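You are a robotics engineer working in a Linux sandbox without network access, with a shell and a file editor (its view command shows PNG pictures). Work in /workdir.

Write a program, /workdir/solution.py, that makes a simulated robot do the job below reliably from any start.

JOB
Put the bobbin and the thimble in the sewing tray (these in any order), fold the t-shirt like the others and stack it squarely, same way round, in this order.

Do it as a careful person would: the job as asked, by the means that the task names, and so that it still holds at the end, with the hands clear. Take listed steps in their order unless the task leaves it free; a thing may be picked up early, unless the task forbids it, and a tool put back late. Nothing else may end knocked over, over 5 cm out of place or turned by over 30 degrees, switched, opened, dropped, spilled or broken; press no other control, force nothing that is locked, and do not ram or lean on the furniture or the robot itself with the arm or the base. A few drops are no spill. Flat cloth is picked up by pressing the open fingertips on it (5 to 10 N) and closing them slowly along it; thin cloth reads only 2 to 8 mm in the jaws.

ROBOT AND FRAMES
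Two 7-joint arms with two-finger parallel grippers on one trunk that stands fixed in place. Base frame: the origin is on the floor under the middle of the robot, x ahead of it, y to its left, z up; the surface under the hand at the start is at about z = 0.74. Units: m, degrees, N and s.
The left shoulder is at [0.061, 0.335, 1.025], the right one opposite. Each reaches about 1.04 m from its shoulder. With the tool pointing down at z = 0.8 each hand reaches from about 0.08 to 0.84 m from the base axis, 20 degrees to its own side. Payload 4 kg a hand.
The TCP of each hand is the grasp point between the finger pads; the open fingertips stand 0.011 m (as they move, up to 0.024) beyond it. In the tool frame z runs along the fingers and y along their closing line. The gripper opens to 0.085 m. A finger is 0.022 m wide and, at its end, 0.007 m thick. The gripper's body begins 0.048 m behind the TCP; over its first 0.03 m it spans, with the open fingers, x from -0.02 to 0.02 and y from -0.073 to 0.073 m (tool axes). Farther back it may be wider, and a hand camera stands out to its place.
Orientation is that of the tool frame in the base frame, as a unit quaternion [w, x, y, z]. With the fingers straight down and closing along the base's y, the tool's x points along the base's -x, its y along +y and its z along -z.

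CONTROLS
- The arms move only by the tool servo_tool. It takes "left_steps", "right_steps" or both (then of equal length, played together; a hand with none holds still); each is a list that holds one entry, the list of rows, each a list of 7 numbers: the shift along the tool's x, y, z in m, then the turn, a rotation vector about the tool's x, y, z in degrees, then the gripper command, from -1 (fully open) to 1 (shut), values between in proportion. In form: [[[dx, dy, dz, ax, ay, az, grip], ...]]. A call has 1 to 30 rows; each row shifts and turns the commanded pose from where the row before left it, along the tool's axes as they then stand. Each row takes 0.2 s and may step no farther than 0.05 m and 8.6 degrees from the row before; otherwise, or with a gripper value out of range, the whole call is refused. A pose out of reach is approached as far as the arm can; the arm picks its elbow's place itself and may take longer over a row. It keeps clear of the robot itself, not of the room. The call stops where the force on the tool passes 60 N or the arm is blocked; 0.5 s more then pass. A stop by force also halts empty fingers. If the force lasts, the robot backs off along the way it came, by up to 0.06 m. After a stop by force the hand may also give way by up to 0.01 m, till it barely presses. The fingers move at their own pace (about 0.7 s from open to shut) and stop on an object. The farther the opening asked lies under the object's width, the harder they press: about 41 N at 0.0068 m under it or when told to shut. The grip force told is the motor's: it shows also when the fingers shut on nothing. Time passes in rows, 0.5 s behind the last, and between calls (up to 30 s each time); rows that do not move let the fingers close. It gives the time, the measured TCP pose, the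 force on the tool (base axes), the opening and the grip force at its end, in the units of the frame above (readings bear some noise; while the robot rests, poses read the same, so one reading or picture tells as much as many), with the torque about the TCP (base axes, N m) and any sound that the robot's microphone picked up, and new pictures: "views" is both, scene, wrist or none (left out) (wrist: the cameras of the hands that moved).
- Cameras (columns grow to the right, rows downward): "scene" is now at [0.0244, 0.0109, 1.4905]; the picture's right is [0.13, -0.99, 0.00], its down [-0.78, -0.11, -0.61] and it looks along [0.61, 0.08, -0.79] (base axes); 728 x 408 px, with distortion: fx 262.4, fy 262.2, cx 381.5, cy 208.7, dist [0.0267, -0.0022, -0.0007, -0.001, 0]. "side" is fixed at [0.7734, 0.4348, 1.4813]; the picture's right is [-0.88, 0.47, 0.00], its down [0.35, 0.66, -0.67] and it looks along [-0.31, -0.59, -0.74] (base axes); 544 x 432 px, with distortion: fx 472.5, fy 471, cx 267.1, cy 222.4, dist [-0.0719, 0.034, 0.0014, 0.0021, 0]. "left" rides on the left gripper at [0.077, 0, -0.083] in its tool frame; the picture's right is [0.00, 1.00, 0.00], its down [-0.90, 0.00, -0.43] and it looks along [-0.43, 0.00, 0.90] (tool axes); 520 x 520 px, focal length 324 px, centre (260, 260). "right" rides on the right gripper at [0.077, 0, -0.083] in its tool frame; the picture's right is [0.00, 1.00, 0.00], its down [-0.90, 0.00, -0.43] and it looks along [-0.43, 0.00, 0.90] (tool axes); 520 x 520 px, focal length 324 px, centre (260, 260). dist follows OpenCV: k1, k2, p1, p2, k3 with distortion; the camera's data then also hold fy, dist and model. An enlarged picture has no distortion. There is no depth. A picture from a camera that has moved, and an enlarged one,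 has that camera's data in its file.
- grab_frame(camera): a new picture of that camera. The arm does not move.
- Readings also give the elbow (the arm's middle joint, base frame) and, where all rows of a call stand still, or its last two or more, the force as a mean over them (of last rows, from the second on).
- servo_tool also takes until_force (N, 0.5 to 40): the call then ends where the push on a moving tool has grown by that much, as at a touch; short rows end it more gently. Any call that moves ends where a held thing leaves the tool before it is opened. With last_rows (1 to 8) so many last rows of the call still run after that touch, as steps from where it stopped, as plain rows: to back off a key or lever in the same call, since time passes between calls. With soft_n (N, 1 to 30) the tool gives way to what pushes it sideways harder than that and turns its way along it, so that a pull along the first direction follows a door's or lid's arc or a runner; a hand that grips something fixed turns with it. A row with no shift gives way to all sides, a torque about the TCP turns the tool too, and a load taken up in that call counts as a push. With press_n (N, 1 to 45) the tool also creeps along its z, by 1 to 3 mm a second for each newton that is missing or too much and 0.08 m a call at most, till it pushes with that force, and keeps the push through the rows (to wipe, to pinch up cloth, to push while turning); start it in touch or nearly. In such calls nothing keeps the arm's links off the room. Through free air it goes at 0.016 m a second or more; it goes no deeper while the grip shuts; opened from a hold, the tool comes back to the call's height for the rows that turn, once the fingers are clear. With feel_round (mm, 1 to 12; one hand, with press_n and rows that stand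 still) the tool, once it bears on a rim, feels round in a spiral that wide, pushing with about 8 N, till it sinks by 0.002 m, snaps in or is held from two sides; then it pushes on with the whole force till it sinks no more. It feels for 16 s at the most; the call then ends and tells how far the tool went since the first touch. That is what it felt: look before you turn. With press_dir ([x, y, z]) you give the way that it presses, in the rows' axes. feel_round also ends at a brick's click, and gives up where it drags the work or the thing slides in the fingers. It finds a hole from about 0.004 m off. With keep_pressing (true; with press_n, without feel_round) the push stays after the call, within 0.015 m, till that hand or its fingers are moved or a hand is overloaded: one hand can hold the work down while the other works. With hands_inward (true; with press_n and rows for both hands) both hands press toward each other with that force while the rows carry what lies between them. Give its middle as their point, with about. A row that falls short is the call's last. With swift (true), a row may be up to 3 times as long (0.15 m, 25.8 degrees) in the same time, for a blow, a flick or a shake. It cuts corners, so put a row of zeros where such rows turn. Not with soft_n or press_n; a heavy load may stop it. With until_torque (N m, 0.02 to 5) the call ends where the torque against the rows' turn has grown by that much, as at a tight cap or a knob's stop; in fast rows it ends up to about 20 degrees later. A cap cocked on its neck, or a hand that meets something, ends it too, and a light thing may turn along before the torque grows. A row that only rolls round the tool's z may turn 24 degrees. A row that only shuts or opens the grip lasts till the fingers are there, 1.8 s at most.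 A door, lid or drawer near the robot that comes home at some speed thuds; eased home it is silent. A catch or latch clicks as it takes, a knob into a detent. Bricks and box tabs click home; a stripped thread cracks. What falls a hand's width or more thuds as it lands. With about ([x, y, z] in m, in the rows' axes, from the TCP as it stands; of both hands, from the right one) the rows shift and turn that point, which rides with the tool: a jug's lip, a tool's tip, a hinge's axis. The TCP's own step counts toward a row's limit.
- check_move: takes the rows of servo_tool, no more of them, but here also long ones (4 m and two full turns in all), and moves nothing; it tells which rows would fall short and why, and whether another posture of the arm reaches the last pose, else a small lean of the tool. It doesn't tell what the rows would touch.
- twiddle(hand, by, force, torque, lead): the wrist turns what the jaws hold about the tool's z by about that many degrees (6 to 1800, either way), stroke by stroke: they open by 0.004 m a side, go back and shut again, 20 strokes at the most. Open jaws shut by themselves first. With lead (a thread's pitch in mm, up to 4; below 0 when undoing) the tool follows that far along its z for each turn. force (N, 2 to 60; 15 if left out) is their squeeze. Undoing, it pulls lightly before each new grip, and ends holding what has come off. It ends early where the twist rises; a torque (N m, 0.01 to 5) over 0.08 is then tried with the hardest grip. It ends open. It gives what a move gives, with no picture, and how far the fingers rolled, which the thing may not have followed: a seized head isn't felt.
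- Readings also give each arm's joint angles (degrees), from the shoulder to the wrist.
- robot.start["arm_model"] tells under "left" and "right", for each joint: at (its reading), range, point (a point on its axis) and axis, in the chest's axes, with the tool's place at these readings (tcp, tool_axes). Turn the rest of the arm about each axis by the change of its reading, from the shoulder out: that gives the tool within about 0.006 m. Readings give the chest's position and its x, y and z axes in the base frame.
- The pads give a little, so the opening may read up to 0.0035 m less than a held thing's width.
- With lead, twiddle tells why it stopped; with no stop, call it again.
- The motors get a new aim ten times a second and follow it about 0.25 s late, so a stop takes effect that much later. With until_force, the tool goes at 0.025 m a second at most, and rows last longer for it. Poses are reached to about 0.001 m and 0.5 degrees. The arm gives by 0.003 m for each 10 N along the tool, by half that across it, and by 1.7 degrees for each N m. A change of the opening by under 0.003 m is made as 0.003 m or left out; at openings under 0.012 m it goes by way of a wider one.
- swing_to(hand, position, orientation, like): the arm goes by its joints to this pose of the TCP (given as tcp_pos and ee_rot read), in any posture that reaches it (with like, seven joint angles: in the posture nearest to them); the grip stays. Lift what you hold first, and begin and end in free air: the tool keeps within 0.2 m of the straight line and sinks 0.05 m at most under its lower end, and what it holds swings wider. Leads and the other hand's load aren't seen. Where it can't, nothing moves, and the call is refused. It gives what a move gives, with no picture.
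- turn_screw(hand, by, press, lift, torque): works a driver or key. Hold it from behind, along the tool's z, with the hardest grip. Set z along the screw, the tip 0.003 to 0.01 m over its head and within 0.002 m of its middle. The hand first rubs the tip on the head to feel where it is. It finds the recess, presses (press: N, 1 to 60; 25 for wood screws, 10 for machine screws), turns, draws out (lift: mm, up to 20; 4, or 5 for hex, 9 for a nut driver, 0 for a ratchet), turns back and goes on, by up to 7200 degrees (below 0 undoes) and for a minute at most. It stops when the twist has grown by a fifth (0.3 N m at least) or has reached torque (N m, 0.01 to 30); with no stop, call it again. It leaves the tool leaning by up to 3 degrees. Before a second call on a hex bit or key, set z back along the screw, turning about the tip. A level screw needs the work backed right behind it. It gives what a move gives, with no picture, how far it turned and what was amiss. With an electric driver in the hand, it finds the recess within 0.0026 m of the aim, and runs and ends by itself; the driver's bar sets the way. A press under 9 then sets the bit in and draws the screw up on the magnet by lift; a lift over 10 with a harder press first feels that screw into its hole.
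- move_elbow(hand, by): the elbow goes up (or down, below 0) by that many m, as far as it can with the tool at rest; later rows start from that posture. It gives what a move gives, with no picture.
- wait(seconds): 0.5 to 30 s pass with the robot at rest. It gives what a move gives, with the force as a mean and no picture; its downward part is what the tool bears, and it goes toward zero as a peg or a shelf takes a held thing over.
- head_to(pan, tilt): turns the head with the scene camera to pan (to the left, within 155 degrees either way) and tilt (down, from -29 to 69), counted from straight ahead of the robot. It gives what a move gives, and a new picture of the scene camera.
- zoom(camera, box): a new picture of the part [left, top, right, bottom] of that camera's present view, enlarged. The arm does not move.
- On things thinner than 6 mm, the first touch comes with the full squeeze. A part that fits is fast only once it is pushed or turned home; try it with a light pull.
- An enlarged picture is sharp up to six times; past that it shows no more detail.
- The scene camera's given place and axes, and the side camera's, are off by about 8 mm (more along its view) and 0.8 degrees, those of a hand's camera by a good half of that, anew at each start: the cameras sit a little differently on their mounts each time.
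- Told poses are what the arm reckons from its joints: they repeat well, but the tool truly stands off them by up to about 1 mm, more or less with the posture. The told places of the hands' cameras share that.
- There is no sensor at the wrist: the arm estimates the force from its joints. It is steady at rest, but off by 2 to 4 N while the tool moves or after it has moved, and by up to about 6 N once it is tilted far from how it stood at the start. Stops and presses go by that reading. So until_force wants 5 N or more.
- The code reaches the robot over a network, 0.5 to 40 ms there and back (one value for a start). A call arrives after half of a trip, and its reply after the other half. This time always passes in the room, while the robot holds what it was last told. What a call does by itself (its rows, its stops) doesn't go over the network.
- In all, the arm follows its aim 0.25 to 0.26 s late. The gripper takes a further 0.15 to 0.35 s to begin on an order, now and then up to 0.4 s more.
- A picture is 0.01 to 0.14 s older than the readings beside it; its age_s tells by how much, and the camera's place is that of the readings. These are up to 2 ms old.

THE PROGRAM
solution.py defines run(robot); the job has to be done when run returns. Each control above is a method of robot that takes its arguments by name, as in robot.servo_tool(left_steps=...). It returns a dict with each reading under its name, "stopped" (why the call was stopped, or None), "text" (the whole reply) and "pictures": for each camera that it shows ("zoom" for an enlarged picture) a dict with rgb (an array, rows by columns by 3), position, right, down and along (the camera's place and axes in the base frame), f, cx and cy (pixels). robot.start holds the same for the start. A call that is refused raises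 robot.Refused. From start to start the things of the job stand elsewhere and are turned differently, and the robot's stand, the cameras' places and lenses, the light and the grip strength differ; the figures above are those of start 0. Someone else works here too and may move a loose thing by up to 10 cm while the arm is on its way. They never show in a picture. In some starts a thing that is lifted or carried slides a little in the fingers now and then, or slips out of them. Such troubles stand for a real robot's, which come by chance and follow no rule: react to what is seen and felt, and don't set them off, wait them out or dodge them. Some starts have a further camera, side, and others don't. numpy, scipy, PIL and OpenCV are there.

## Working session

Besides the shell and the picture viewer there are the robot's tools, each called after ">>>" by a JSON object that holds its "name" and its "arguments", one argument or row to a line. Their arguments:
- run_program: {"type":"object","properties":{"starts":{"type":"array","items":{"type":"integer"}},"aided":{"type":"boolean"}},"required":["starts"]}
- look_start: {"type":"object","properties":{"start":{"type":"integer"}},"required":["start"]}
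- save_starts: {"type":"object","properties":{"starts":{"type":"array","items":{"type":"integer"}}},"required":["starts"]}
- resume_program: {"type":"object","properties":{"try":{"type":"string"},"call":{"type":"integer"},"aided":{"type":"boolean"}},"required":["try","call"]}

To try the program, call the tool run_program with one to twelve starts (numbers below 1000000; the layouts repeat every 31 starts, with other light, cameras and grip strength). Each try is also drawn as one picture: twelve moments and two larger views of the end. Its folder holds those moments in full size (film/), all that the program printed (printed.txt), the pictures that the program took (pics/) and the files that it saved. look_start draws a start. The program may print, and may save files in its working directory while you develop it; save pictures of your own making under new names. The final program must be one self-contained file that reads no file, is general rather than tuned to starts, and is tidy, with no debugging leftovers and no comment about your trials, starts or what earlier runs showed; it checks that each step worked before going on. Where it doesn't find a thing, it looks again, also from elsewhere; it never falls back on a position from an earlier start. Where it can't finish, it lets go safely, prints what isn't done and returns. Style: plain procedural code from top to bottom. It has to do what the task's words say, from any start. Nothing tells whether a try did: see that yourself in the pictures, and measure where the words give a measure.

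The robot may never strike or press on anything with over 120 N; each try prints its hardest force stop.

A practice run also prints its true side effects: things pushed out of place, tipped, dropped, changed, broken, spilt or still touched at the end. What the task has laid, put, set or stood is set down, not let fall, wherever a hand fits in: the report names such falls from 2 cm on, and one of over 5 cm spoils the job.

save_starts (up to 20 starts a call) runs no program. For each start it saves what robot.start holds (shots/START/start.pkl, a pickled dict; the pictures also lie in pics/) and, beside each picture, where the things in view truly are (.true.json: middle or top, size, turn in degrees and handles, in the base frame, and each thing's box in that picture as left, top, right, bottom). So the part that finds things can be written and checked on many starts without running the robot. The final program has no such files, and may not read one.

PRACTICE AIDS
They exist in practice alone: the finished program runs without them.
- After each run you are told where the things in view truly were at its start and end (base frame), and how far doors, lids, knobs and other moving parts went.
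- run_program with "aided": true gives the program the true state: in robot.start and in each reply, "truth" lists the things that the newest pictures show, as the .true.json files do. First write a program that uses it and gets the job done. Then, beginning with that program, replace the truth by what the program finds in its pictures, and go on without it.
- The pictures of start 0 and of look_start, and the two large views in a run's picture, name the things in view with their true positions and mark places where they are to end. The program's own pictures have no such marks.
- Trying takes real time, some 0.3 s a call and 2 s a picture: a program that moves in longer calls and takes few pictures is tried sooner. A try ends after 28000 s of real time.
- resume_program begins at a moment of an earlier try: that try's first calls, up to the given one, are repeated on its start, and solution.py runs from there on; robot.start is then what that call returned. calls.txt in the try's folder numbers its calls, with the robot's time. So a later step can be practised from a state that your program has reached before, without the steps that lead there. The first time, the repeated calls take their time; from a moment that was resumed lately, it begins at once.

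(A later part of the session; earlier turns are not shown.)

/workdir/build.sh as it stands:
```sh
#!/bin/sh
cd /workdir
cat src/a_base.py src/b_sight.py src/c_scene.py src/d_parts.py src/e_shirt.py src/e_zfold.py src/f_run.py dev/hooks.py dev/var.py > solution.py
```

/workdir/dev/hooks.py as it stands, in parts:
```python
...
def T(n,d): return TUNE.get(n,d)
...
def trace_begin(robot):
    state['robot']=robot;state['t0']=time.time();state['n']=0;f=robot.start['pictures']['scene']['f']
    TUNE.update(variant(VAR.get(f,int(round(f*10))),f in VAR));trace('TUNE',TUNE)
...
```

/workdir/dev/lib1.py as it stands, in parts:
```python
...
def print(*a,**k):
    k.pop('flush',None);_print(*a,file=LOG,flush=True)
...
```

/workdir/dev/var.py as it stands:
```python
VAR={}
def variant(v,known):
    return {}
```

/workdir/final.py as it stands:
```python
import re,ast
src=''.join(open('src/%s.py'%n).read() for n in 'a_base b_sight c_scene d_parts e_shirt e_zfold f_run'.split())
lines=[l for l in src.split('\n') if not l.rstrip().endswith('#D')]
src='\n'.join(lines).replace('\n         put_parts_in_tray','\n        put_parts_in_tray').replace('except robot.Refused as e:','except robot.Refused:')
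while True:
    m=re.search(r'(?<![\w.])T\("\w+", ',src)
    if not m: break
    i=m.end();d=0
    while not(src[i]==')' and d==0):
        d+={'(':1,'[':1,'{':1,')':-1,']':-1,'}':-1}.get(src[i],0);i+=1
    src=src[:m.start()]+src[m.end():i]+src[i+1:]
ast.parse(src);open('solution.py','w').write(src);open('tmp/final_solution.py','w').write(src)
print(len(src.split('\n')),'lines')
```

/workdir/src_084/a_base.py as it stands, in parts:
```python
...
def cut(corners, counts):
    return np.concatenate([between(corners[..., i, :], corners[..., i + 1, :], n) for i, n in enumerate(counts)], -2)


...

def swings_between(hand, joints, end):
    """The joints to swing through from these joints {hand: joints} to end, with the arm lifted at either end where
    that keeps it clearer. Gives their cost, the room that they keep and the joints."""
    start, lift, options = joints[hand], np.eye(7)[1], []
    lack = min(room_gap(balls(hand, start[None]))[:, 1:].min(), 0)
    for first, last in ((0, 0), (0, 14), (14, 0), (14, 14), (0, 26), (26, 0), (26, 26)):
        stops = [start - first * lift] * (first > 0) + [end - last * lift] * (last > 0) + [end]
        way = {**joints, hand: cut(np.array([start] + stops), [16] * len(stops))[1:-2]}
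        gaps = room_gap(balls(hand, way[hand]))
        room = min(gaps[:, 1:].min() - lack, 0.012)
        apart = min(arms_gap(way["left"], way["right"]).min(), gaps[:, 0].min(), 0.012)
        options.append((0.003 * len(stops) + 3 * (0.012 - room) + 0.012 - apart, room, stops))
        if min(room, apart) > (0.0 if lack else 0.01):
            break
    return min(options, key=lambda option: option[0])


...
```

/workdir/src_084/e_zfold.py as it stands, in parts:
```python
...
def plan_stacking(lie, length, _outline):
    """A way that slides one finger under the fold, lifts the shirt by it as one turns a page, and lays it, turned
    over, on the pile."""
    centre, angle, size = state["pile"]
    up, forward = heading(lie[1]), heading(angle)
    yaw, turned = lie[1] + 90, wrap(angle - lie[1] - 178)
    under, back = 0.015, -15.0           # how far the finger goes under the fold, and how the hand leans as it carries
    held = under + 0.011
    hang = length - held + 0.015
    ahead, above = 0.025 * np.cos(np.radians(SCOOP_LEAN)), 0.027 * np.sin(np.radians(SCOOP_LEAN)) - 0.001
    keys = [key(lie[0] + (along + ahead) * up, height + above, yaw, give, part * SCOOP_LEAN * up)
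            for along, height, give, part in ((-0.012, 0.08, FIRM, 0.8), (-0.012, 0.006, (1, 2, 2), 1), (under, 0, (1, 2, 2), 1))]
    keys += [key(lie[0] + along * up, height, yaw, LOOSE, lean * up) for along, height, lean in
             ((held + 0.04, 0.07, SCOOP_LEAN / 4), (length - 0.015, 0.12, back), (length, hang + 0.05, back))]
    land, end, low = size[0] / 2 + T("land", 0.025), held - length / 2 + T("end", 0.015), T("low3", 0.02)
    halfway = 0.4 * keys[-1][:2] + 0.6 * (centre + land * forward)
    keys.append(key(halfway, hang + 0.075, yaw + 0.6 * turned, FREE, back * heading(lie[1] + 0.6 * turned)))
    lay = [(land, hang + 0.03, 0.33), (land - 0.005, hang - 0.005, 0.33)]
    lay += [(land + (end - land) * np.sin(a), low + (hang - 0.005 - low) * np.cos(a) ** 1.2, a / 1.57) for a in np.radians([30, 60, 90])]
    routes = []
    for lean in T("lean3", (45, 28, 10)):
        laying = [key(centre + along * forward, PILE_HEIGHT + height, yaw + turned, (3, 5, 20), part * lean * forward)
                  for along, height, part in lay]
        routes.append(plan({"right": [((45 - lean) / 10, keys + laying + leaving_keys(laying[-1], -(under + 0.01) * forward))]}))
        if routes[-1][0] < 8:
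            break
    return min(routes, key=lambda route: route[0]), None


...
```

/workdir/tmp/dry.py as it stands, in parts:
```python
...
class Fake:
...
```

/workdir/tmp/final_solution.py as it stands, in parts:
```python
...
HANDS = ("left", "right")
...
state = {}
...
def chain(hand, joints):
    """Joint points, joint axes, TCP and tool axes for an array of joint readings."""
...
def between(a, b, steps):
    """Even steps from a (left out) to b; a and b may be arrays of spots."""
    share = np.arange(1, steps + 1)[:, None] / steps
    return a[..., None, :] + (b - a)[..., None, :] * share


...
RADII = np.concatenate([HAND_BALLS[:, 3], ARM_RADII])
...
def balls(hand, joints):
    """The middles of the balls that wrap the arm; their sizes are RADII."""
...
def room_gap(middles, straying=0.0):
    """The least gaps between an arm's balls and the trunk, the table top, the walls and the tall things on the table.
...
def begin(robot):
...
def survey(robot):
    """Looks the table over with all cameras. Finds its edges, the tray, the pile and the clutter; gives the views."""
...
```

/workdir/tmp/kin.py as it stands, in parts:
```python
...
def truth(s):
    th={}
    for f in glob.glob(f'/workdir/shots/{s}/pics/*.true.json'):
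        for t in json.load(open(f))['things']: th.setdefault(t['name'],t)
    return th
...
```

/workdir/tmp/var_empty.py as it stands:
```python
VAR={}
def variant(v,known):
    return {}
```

View /workdir/tmp/b.png

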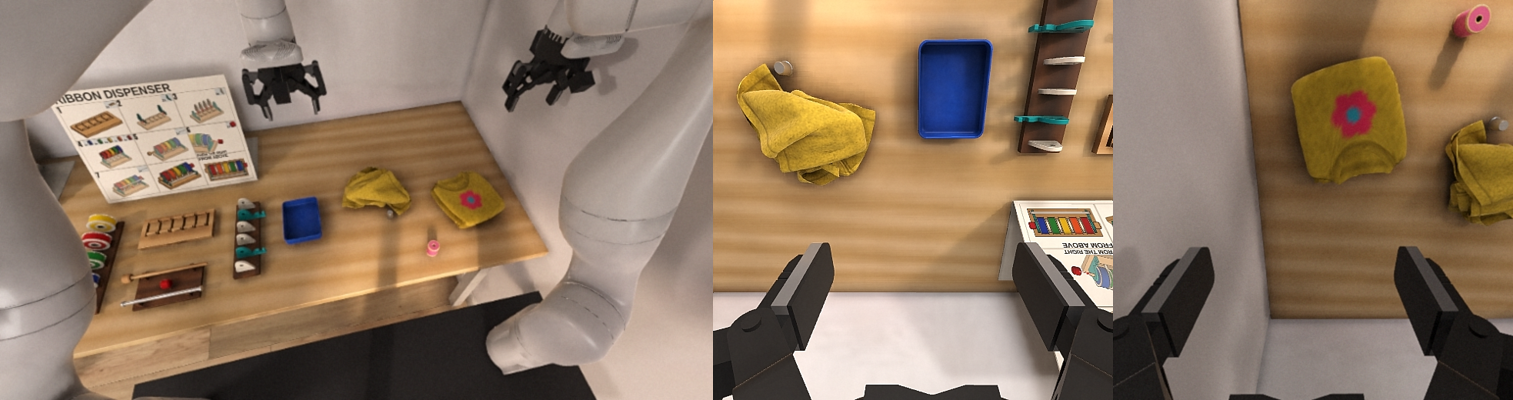

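>>> {"name": "save_starts", "arguments": {
  "starts": [950,1000,1001,1002,1003,1004,1005,1006,1007,1008,1009,1010,1011,1012,1013,1014,1015,1016,1017,1018]
}}

```text
shots/950: start.pkl, pics/000_scene.true.json, pics/000_right.true.json, pics/000_left.true.json, pics/000_side.true.json
shots/1000: start.pkl, pics/000_scene.true.json, pics/000_right.true.json, pics/000_left.true.json, pics/000_side.true.json
shots/1001: start.pkl, pics/000_scene.true.json, pics/000_right.true.json, pics/000_left.true.json, pics/000_side.true.json
shots/1002: start.pkl, pics/000_scene.true.json, pics/000_right.true.json, pics/000_left.true.json, pics/000_side.true.json
shots/1003: start.pkl, pics/000_scene.true.json, pics/000_right.true.json, pics/000_left.true.json, pics/000_side.true.json
shots/1004: start.pkl, pics/000_scene.true.json, pics/000_right.true.json, pics/000_left.true.json, pics/000_side.true.json
shots/1005: start.pkl, pics/000_scene.true.json, pics/000_right.true.json, pics/000_left.true.json, pics/000_side.true.json
shots/1006: start.pkl, pics/000_scene.true.json, pics/000_right.true.json, pics/000_left.true.json, pics/000_side.true.json
shots/1007: start.pkl, pics/000_scene.true.json, pics/000_right.true.json, pics/000_left.true.json, pics/000_side.true.json
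shots/1008: start.pkl, pics/000_scene.true.json, pics/000_right.true.json, pics/000_left.true.json, pics/000_side.true.json
shots/1009: start.pkl, pics/000_scene.true.json, pics/000_right.true.json, pics/000_left.true.json, pics/000_side.true.json
shots/1010: start.pkl, pics/000_scene.true.json, pics/000_right.true.json, pics/000_left.true.json, pics/000_side.true.json
shots/1011: start.pkl, pics/000_scene.true.json, pics/000_right.true.json, pics/000_left.true.json, pics/000_side.true.json
shots/1012: start.pkl, pics/000_scene.true.json, pics/000_right.true.json, pics/000_left.true.json, pics/000_side.true.json
shots/1013: start.pkl, pics/000_scene.true.json, pics/000_right.true.json, pics/000_left.true.json, pics/000_side.true.json
shots/1014: start.pkl, pics/000_scene.true.json, pics/000_right.true.json, pics/000_left.true.json, pics/000_side.true.json
shots/1015: start.pkl, pics/000_scene.true.json, pics/000_right.true.json, pics/000_left.true.json, pics/000_side.true.json
shots/1016: start.pkl, pics/000_scene.true.json, pics/000_right.true.json, pics/000_left.true.json, pics/000_side.true.json
shots/1017: start.pkl, pics/000_scene.true.json, pics/000_right.true.json, pics/000_left.true.json, pics/000_side.true.json
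shots/1018: start.pkl, pics/000_scene.true.json, pics/000_right.true.json, pics/000_left.true.json, pics/000_side.true.json
```

```bash
cd /workdir && ./build.sh && cat > tmp/first.py <<'E'
import sys,os
args=sys.argv[1:];sys.argv=sys.argv[:1]
exec(open('/workdir/tmp/dry.py').read().split("real={k:")[0])
class Stop(Exception): pass
r_look=look;cnt=[0]
def look(robot,*a,**k):
    global view_of
    v=view_of;view_of=lambda r,c:{}
    try: r=r_look(robot,*a,**k)
    finally: view_of=v
    cnt[0]+=1
    if not r: print('   NOLOOK',cnt[0])
    if cnt[0]==4: raise Stop
    return r
for n in args:
    state.clear();f=Fake(int(n));begin(f);trace_begin(f);cnt[0]=0
    try: survey(f)
    except Stop: e='ok'
    except GiveUp as x: e=x
    t=kin.truth(int(n));ho=t.get('upright holder')
    print(n,e,'table %.1f %.3f'%state['table'],'walls',[round(w[1],3) for w in state['walls']],'true',ho and (round(ho['centre'][0]-.21,3),round(ho['centre'][1]-.79,3)),[ (room_gap(balls(h,np.array(f.start[h+'_joint angles'])[None]))[0]*1000).round() for h in HANDS],f.start['right_joint angles'],flush=True)
E
python3 tmp/first.py 950 2>&1 | tail -20
```

```text
0 TUNE {}
0 tight travel 0.1875 -0.04852 ((left [ 41.   6.   0.  98.   8.  68. -43.]) (right [-20.   5.  -0. 101.   0.  73.   0.]))
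1 tight travel 0.2025 -0.0525 ((left [-21.   5.  -0. 101.   0.  73.   0.]) (right [-20.   5.  -0. 101.   0.  73.   0.]) (left [ 41.   6.   0.  98.   8.  68. -43.]))
3 tight travel 0.217 -0.05734 ((left [-21.   5.  -0. 101.   0.  73.   0.]) (right [-20.   5.  -0. 101.   0.  73.   0.]) (left [ 41.   6.   0.  98.   8.  68. -43.]))
   SHORT left 0.00519482000281065
   LIMIT left [ 31.  47.  -9.   6.   8. 127. 148.]
950 the arms found no clear way table 0.2 0.246 walls [np.float64(-0.896), np.float64(-0.55)] true (0.252, -0.55) [array([ 226., 1394.,  246.,  496.]), array([ 216., 1378.,  325.,    7.])] [27.5, 23.6, 66.6, 85.2, -21.6, 85.2, -140.8]
```

```bash
cd /workdir && cat > tmp/t50.py <<'E'
import sys
sys.argv=['x'];exec(open('/workdir/tmp/first.py').read().split("for n in args:")[0])
f=Fake(950);begin(f);trace_begin(f)
try: survey(f)
except Exception as e: pass
a=np.array(f.start['right_joint angles']);b=state['rest']['right'][1]
n,o=state['walls'][1]
for q in np.vstack([a,between(a,b,8)]):
    g=balls('right',q)[:,:2]@n-o-RADII-0.03;print(q.round(),chain('right',q)[2].round(3),g.argmin(),g.min().round(3))
E
python3 tmp/t50.py | tail -9; (timeout 280 python3 tmp/first.py 1000 1001 1002 1003 1004 1005 1006 1007 1008 1009 > tmp/d1.txt 2>&1 & timeout 280 python3 tmp/first.py 1010 1011 1012 1013 1014 1015 1016 1017 1018 > tmp/d2.txt 2>&1; wait); cat tmp/d1.txt tmp/d2.txt | grep -v TUNE | sed 's/np.float64//g; s/array//g' | cut -c1-250
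```

```text
[  28.   24.   67.   85.  -22.   85. -141.] [ 0.466 -0.451  1.07 ] 4 0.007
[  22.   21.   58.   87.  -19.   84. -123.] [ 0.453 -0.455  1.058] 11 -0.002
[  16.   19.   50.   89.  -16.   82. -106.] [ 0.441 -0.456  1.048] 5 -0.019
[ 10.  17.  41.  91. -13.  81. -88.] [ 0.429 -0.456  1.042] 5 -0.038
[  4.  14.  33.  93. -11.  79. -70.] [ 0.418 -0.455  1.039] 5 -0.048
[ -2.  12.  25.  95.  -8.  78. -53.] [ 0.408 -0.453  1.038] 5 -0.046
[ -8.  10.  16.  97.  -5.  76. -35.] [ 0.398 -0.45   1.039] 5 -0.034
[-14.   8.   8.  99.  -3.  75. -17.] [ 0.389 -0.448  1.041] 5 -0.011
[-20.   5.  -0. 101.   0.  73.   0.] [ 0.38  -0.445  1.044] 3 0.015
0 tight travel 0.03057 0.003809 ((left [ 29.  31.   2.  62.   4.  77. -26.]) (right [ -8.   5.  -0. 101.   0.  73.   0.]))
1000 ok table -2.2 0.443 walls [(-1.057), (-0.545)] true (0.452, -0.6) [([ 250., 1274.,  511.,  591.]), ([ 317., 1461.,  511.,  -71.])] [117.4, -32.5, 82.4, 91.7, 32.2, 92.5, 145.2]
1001 ok table 1.1 0.348 walls [(-0.99), (-0.512)] true (0.352, -0.5) [([ 248., 1243.,  437.,  530.]), ([ 293., 1273.,  390.,  -18.])] [-22.6, 32.3, -62.9, 80.7, 28.6, 84.0, 140.5]
1002 ok table 0.2 0.342 walls [(-0.998), (-0.766)] true (0.352, -0.75) [([ 150., 1465.,  438.,  597.]), ([ 236., 1398.,  540.,  154.])] [-11.7, 5.2, 24.1, 96.0, -2.2, 79.2, -143.9]
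1003 ok table 1.4 0.295 walls [(-0.941), (-0.504)] true (0.302, -0.5) [([ 272., 1071.,  312.,  563.]), ([ 285., 1409.,  372.,  -26.])] [-31.7, 23.7, -59.7, 82.7, 20.4, 85.2, 152.5]
1004 ok table -0.7 0.409 walls [(-1.053), (-0.605)] true (0.402, -0.6) [([ 262., 1079.,  418.,  643.]), ([ 316., 1459.,  525.,  -18.])] [113.4, -31.4, 81.3, 93.2, 31.1, 91.8, 147.5]
0 tight travel 0.03232 0.003227 ((left [ 44.   2.  -1. 103.   9.  68. -49.]) (right [ -4.   5.  -0. 101.   0.  73.   0.]))
1005 ok table 1.3 0.206 walls [(-0.848), (-0.505)] true (0.202, -0.5) [([ 232., 1090.,  283.,  459.]), ([ 214., 1118.,  226.,   57.])] [29.6, 27.8, 49.7, 86.5, -21.6, 75.6, -157.7]
   NOLOOK 2
1006 ok table 45.9 0.505 walls [(-1.137), (-0.512)] true (0.088, -0.081) [([ 252., 1361.,  358.,  426.]), ([ 157., 1084.,  780.,  133.])] [46.3, 23.0, -0.2, 86.6, 0.1, 70.4, 133.5]
1007 ok table -0.5 0.400 walls [(-1.024), (-0.585)] true (0.402, -0.6) [([ 258., 1089.,  387.,  617.]), ([ 195., 1127.,  416.,  134.])] [36.0, 28.4, 63.0, 90.9, -25.8, 76.7, -149.7]
1008 ok table -1.0 0.358 walls [(-1.02), (-0.636)] true (0.352, -0.65) [([ 229., 1443.,  461.,  630.]), ([ 182., 1501.,  462.,  128.])] [39.5, 22.5, 79.8, 85.4, -22.2, 90.3, -140.6]
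1009 ok table -0.4 0.296 walls [(-0.942), (-0.493)] true (0.302, -0.5) [([ 270., 1086.,  347.,  641.]), ([ 259., 1353.,  409.,   32.])] [-11.0, 17.4, -45.9, 88.1, 12.6, 79.8, 144.3]
0 tight travel 0.06263 -0.006878 ((left [ 40.  10.   1.  93.   8.  69. -43.]) (right [ -4.   5.  -0. 101.   0.  73.   0.]))
1010 ok table 1.5 0.277 walls [(-0.905), (-0.526)] true (0.302, -0.55) [([ 237., 1275.,  344.,  512.]), ([ 216., 1118.,  338.,   10.])] [26.8, 22.7, 55.0, 94.8, -19.5, 72.8, -148.0]
1011 ok table 0.2 0.256 walls [(-0.892), (-0.566)] true (0.252, -0.55) [([ 242., 1376.,  350.,  623.]), ([ 296., 1357.,  301.,   24.])] [-28.9, 30.3, -67.0, 81.1, 27.7, 86.4, 143.2]
1012 ok table -0.5 0.261 walls [(-0.891), (-0.533)] true (0.252, -0.55) [([ 232., 1349.,  242.,  473.]), ([ 283., 1375.,  331.,    4.])] [-39.6, 20.8, -61.2, 87.9, 18.3, 82.2, 157.5]
1013 ok table -0.5 0.255 walls [(-0.897), (-0.518)] true (0.252, -0.55) [([ 250., 1100.,  253.,  514.]), ([ 282., 1504.,  352.,  -15.])] [-48.1, 18.7, -66.9, 85.4, 17.0, 87.2, 161.5]
1014 ok table 0.3 0.398 walls [(-1.056), (-0.599)] true (0.402, -0.6) [([ 264., 1075.,  422.,  641.]), ([ 221., 1214.,  425.,   97.])] [30.2, 36.2, 72.2, 81.4, -34.2, 86.7, -139.6]
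1015 ok table -0.6 0.399 walls [(-1.053), (-0.524)] true (0.402, -0.55) [([ 234., 1271.,  493.,  517.]), ([ 211., 1228.,  444.,   57.])] [28.7, 24.0, 53.3, 87.2, -19.4, 78.4, -154.0]
1016 ok table 0.7 0.247 walls [(-0.893), (-0.537)] true (0.252, -0.55) [([ 251., 1468.,  342.,  566.]), ([ 280., 1481.,  379.,   16.])] [-33.5, 20.5, -73.5, 87.3, 19.7, 86.7, 140.1]
1017 ok table 1.7 0.379 walls [(-1.007), (-0.5)] true (0.402, -0.5) [([ 267., 1209.,  370.,  532.]), ([ 287., 1344.,  428.,  -30.])] [-27.9, 26.1, -59.1, 83.0, 22.3, 83.3, 148.9]
1018 ok table 0.4 0.297 walls [(-0.945), (-0.493)] true (0.302, -0.5) [([ 299., 1278.,  338.,  614.]), ([ 259., 1360.,  409.,   35.])] [-7.9, 18.6, -44.5, 86.1, 13.1, 80.7, 142.7]
```

```bash
cd /workdir && ls runs/084_start949/pics | grep png | tail -10 | tr '\n' ' '; python3 - <<'E'
import cv2,glob,numpy as np
fs=sorted(glob.glob('/workdir/runs/084_start949/pics/1[0-7]*png'))
ims=[cv2.resize(cv2.imread(f)[0:400,70:450],(380,400)) for f in fs]
for f,i in zip(fs,ims): cv2.putText(i,f.split('/')[-1][:3],(5,20),0,0.6,(255,255,255),2)
cv2.imwrite('/workdir/tmp/a.png',np.hstack(ims[2:6]))
E
sed -n 112,140p runs/084_start949/calls.txt | tr '\n' ';'; grep -h "sides 1" runs/083_start*/log.txt | grep "()" ; grep -n "def corners_now" -A12 dev/hooks.py
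```

```text
102_right.png 106_right.png 128_right.png 132_right.png 154_right.png 158_right.png 161_right.png 164_right.png 204_right.png 207_right.png 112 306.7 s servo_tool;113 312.2 s servo_tool;114 313.0 s servo_tool;115 315.3 s servo_tool;116 316.2 s servo_tool;117 321.7 s servo_tool;118 322.4 s servo_tool;119 326.5 s servo_tool;120 327.6 s servo_tool;121 329.4 s servo_tool;122 330.8 s servo_tool;123 336.8 s swing_to;124 344.7 s swing_to;125 346.0 s servo_tool;126 346.9 s swing_to;127 349.9 s swing_to;128 350.6 s servo_tool;129 352.1 s swing_to;130 357.3 s swing_to;131 358.0 s servo_tool;132 359.0 s swing_to;133 361.8 s swing_to;134 362.5 s servo_tool;135 367.2 s swing_to;136 369.9 s swing_to;137 371.7 s servo_tool;138 373.4 s servo_tool;139 374.6 s servo_tool;140 376.9 s servo_tool;310 sides 1 [0.066 0.071 0.078 0.082] ()
319 sides 1 [0.059 0.06  0.078 0.091] ()
290 sides 1 [0.067 0.06  0.082 0.091] ()
290 sides 1 [0.068 0.075 0.082 0.088] ()
258 sides 1 [0.061 0.058 0.084 0.093] ()
290 sides 1 [0.071 0.077 0.085 0.09 ] ()
368 sides 1 [0.067 0.064 0.068 0.067] ()
282 sides 1 [0.066 0.073 0.084 0.09 ] ()
341 sides 1 [0.056 0.061 0.071 0.073] ()
287 sides 1 [0.068 0.069 0.082 0.087] ()
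324 sides 1 [0.063 0.058 0.08  0.089] ()
108:def corners_now(tag,lie=None):
109-    if DRY or not T('tr',0): return
110-    robot=state['robot'];t=thing('baby t-shirt',robot.grab_frame(camera='scene'))
111-    if not t: return trace('corn',tag,None)
112-    c=np.array(t['own_corners'][:2]);c[:,2]-=TABLE_Z
113-    if lie is None: h=here('right');c[:,:2]=unplaced(c[:,:2],h[:2],state['pile'][1]+180);c[:,2]-=h[2]-TABLE_Z
114-    else: c[:,:2]=unplaced(c[:,:2],*lie)
115-    trace('corn',tag,(c*1000).round().astype(int).tolist())
116-
117-
118-def trace_beyond(views):
119-    if DRY or not views: return
120-    centre, angle, size = state["pile"]
```

View /workdir/tmp/a.png

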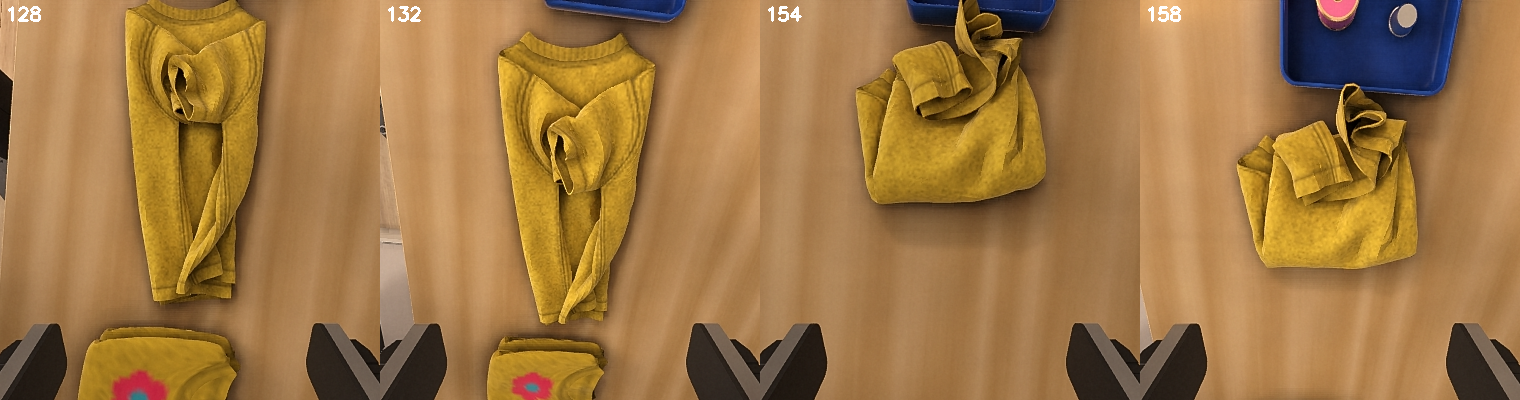

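```bash
cd /workdir && cat > tmp/lean.py <<'E'
import glob,re,numpy as np,sys,pickle
out=[]
for d in sorted(sum([glob.glob('runs/%s_start*'%r) for r in sys.argv[1].split(',')],[])):
    L=open(d+'/log.txt').read().splitlines()
    i=[k for k,l in enumerate(L) if ' route stack' in l];c=[l for l in L if ' check ' in l]
    if not i or not c or 'None' in c[-1]: continue
    r=[l for l in L[i[-1]:i[-1]+3] if 'right (' in l][0];ks=[np.array(x.split(','),float) for x in re.findall(r'\(([-\d,]+)\)',r)]
    v=[float(x) for x in re.findall(r'-?\d+\.?\d*(?:e-?\d+)?',c[-1].split('check')[1])]
    a=np.radians(float(re.findall(r'pile \[.*?\] (\S+)',[l for l in L if ' pile [' in l][0])[0]))
    lean=ks[11][1:]@[np.cos(a),np.sin(a)]
    out.append((lean,d[5:],(v[1]-v[3]/2+v[5]/2)*-1000,(v[1]+v[3]/2-v[5]/2)*1000))
for o in sorted(out): print('%3.0f %s fold %3.0f collar %3.0f'%o)
E
python3 tmp/lean.py 079,080,081,083 | column -c 200
```

```text
bash: column: command not found
Exception ignored on flushing sys.stdout:
BrokenPipeError: [Errno 32] Broken pipe
```

```bash
cd /workdir && python3 tmp/lean.py 079,080,081,083 | sed 's/_start/ /' | paste - - -
```

```text
-28 081 883 fold  21 collar  -9	 10 081 887 fold  12 collar   4	 11 081 881 fold   7 collar  13
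 13 081 869 fold   6 collar  -1	 13 079 807 fold  15 collar   1	 13 079 838 fold  14 collar  -2
 14 083 886 fold   9 collar  -6	 15 083 878 fold  -1 collar   9	 16 081 889 fold   0 collar  12
 16 083 889 fold   5 collar  -5	 16 079 842 fold   0 collar  12	 16 083 869 fold   4 collar   4
 16 079 813 fold   3 collar  -2	 17 079 811 fold   3 collar  16	 17 079 815 fold  16 collar  -6
 17 081 873 fold  12 collar   6	 17 081 904 fold  -1 collar   7	 17 083 811 fold  -3 collar   8
 17 083 842 fold   4 collar   8	 17 083 935 fold   4 collar   4	 17 081 878 fold   2 collar   6
 17 079 847 fold  -3 collar   9	 19 079 810 fold  -0 collar   2	 19 079 841 fold  10 collar  -4
 19 081 872 fold   7 collar   1	 19 081 880 fold  14 collar  -6	 19 083 847 fold   2 collar   6
 20 083 879 fold   3 collar   5	 20 079 816 fold  -3 collar  10	 21 081 885 fold   2 collar  -1
 24 081 884 fold   3 collar   5	 24 083 899 fold  19 collar  -5	 25 079 806 fold   1 collar  13
 25 083 891 fold  10 collar   2	 25 079 837 fold  10 collar  -5	
```

```bash
cd /workdir && python3 - <<'E'
p='src/a_base.py';s=open(p).read()
a=s.index("def swings_between");b=s.index("        way = {**joints, hand: cut(")
s=s[:a]+'''def swings_between(hand, joints, end):
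    """The joints to swing through from these joints {hand: joints} to end, with the arm lifted at either end or
    turned aside midway where that keeps it clearer. Gives their cost, the room that they keep and the joints."""
    start, (aside, lift), options = joints[hand], np.eye(7)[:2], []
    lack = min(room_gap(balls(hand, start[None]))[:, 1:].min(), 0)
    detours = [[start - first * lift] * (first > 0) + [end - last * lift] * (last > 0)
               for first, last in ((0, 0), (0, 14), (14, 0), (14, 14), (0, 26), (26, 0), (26, 26))]
    detours += [[(start + end) / 2 + by * aside] for by in (15, -15, 30, -30)]
    for detour in detours:
        stops = detour + [end]
'''+s[b:]
open(p,'w').write(s)
p='src/e_zfold.py';s=open(p).read()
s=s.replace('T("land", 0.025)','T("land", 0.031)').replace('T("end", 0.015)','T("end", 0.019)')
open(p,'w').write(s)
E
sed -n '/^def swings_between/,/^def travel/p' src/a_base.py; ./build.sh;  (timeout 280 python3 tmp/first.py 950 1000 1005 1010 1013 5 > tmp/d1.txt 2>&1 & TUNE="{'tr':1}" python3 tmp/dry.py 0 20 > tmp/d2.txt 2>&1; wait); cat tmp/d1.txt | grep -v TUNE | sed 's/np.float64//g; s/array//g' | cut -c1-200; python3 tmp/dsum.py tmp/d2.txt; grep tight tmp/d2.txt | cut -c1-200
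```

```text
def swings_between(hand, joints, end):
    """The joints to swing through from these joints {hand: joints} to end, with the arm lifted at either end or
    turned aside midway where that keeps it clearer. Gives their cost, the room that they keep and the joints."""
    start, (aside, lift), options = joints[hand], np.eye(7)[:2], []
    lack = min(room_gap(balls(hand, start[None]))[:, 1:].min(), 0)
    detours = [[start - first * lift] * (first > 0) + [end - last * lift] * (last > 0)
               for first, last in ((0, 0), (0, 14), (14, 0), (14, 14), (0, 26), (26, 0), (26, 26))]
    detours += [[(start + end) / 2 + by * aside] for by in (15, -15, 30, -30)]
    for detour in detours:
        stops = detour + [end]
        way = {**joints, hand: cut(np.array([start] + stops), [16] * len(stops))[1:-2]}
        gaps = room_gap(balls(hand, way[hand]))
        room = min(gaps[:, 1:].min() - lack, 0.012)
        apart = min(arms_gap(way["left"], way["right"]).min(), gaps[:, 0].min(), 0.012)
        options.append((0.003 * len(stops) + 3 * (0.012 - room) + 0.012 - apart, room, stops))
        if min(room, apart) > (0.0 if lack else 0.01):
            break
    return min(options, key=lambda option: option[0])


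def travel(robot, goals):
950 ok table 0.2 0.246 walls [(-0.896), (-0.55)] true (0.252, -0.55) [([ 226., 1394.,  246.,  496.]), ([ 216., 1378.,  325.,    7.])] [27.5, 23.6, 66.6, 85.2, -21.6, 85.2, -140.8]
0 tight travel 0.03057 0.003809 ((left [ 29.  31.   2.  62.   4.  77. -26.]) (right [ -8.   5.  -0. 101.   0.  73.   0.]))
1000 ok table -2.2 0.443 walls [(-1.057), (-0.545)] true (0.452, -0.6) [([ 250., 1274.,  511.,  591.]), ([ 317., 1461.,  511.,  -71.])] [117.4, -32.5, 82.4, 91.7, 32.2, 92.5, 145.2]
1005 ok table 1.3 0.206 walls [(-0.848), (-0.505)] true (0.202, -0.5) [([ 232., 1090.,  283.,  459.]), ([ 214., 1118.,  226.,   57.])] [29.6, 27.8, 49.7, 86.5, -21.6, 75.6, -157.7]
1010 ok table 1.5 0.277 walls [(-0.905), (-0.526)] true (0.302, -0.55) [([ 237., 1275.,  344.,  512.]), ([ 216., 1118.,  338.,   10.])] [26.8, 22.7, 55.0, 94.8, -19.5, 72.8, -148.0]
1013 ok table -0.5 0.255 walls [(-0.897), (-0.518)] true (0.252, -0.55) [([ 250., 1100.,  253.,  514.]), ([ 282., 1504.,  352.,  -15.])] [-48.1, 18.7, -66.9, 85.4, 17.0, 87.2, 161.5]
5 ok table -1.0 0.249 walls [(-0.907), (-0.522)] true (0.252, -0.55) [([ 233., 1439.,  351.,  533.]), ([ 282., 1376.,  347.,   -5.])] [-40.8, 20.2, -61.3, 88.4, 17.9, 82.0, 158.4]
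0 lay 5 side 12[00] hem 5[00] first 39 slide 0 stack 3 pat [0] {'tight': 1}
20 lay 4 side 16[00] first 21 slide 0 hem 7[00] first 1178 slide 0 stack 4 pat [0] {}
129 tight travel 0.04816 0.012 ((right [ 9. 41.  0. 73. -1. 66. -8.]) (left [ 63.  66.   6.  28.   8.  89. 119.]))
```

```bash
cd /workdir && cp tmp/var_empty.py dev/var.py; python3 final.py; python3 tmp/unused.py; cp solution.py tmp/sol_086.py; rm -rf src_086; cp -r src src_086; grep -n "T(\|trace\|#D\|DRY" solution.py
```

```text
1679 lines
plan_stacking unused {'_outline'}
undefined set()
[]
```

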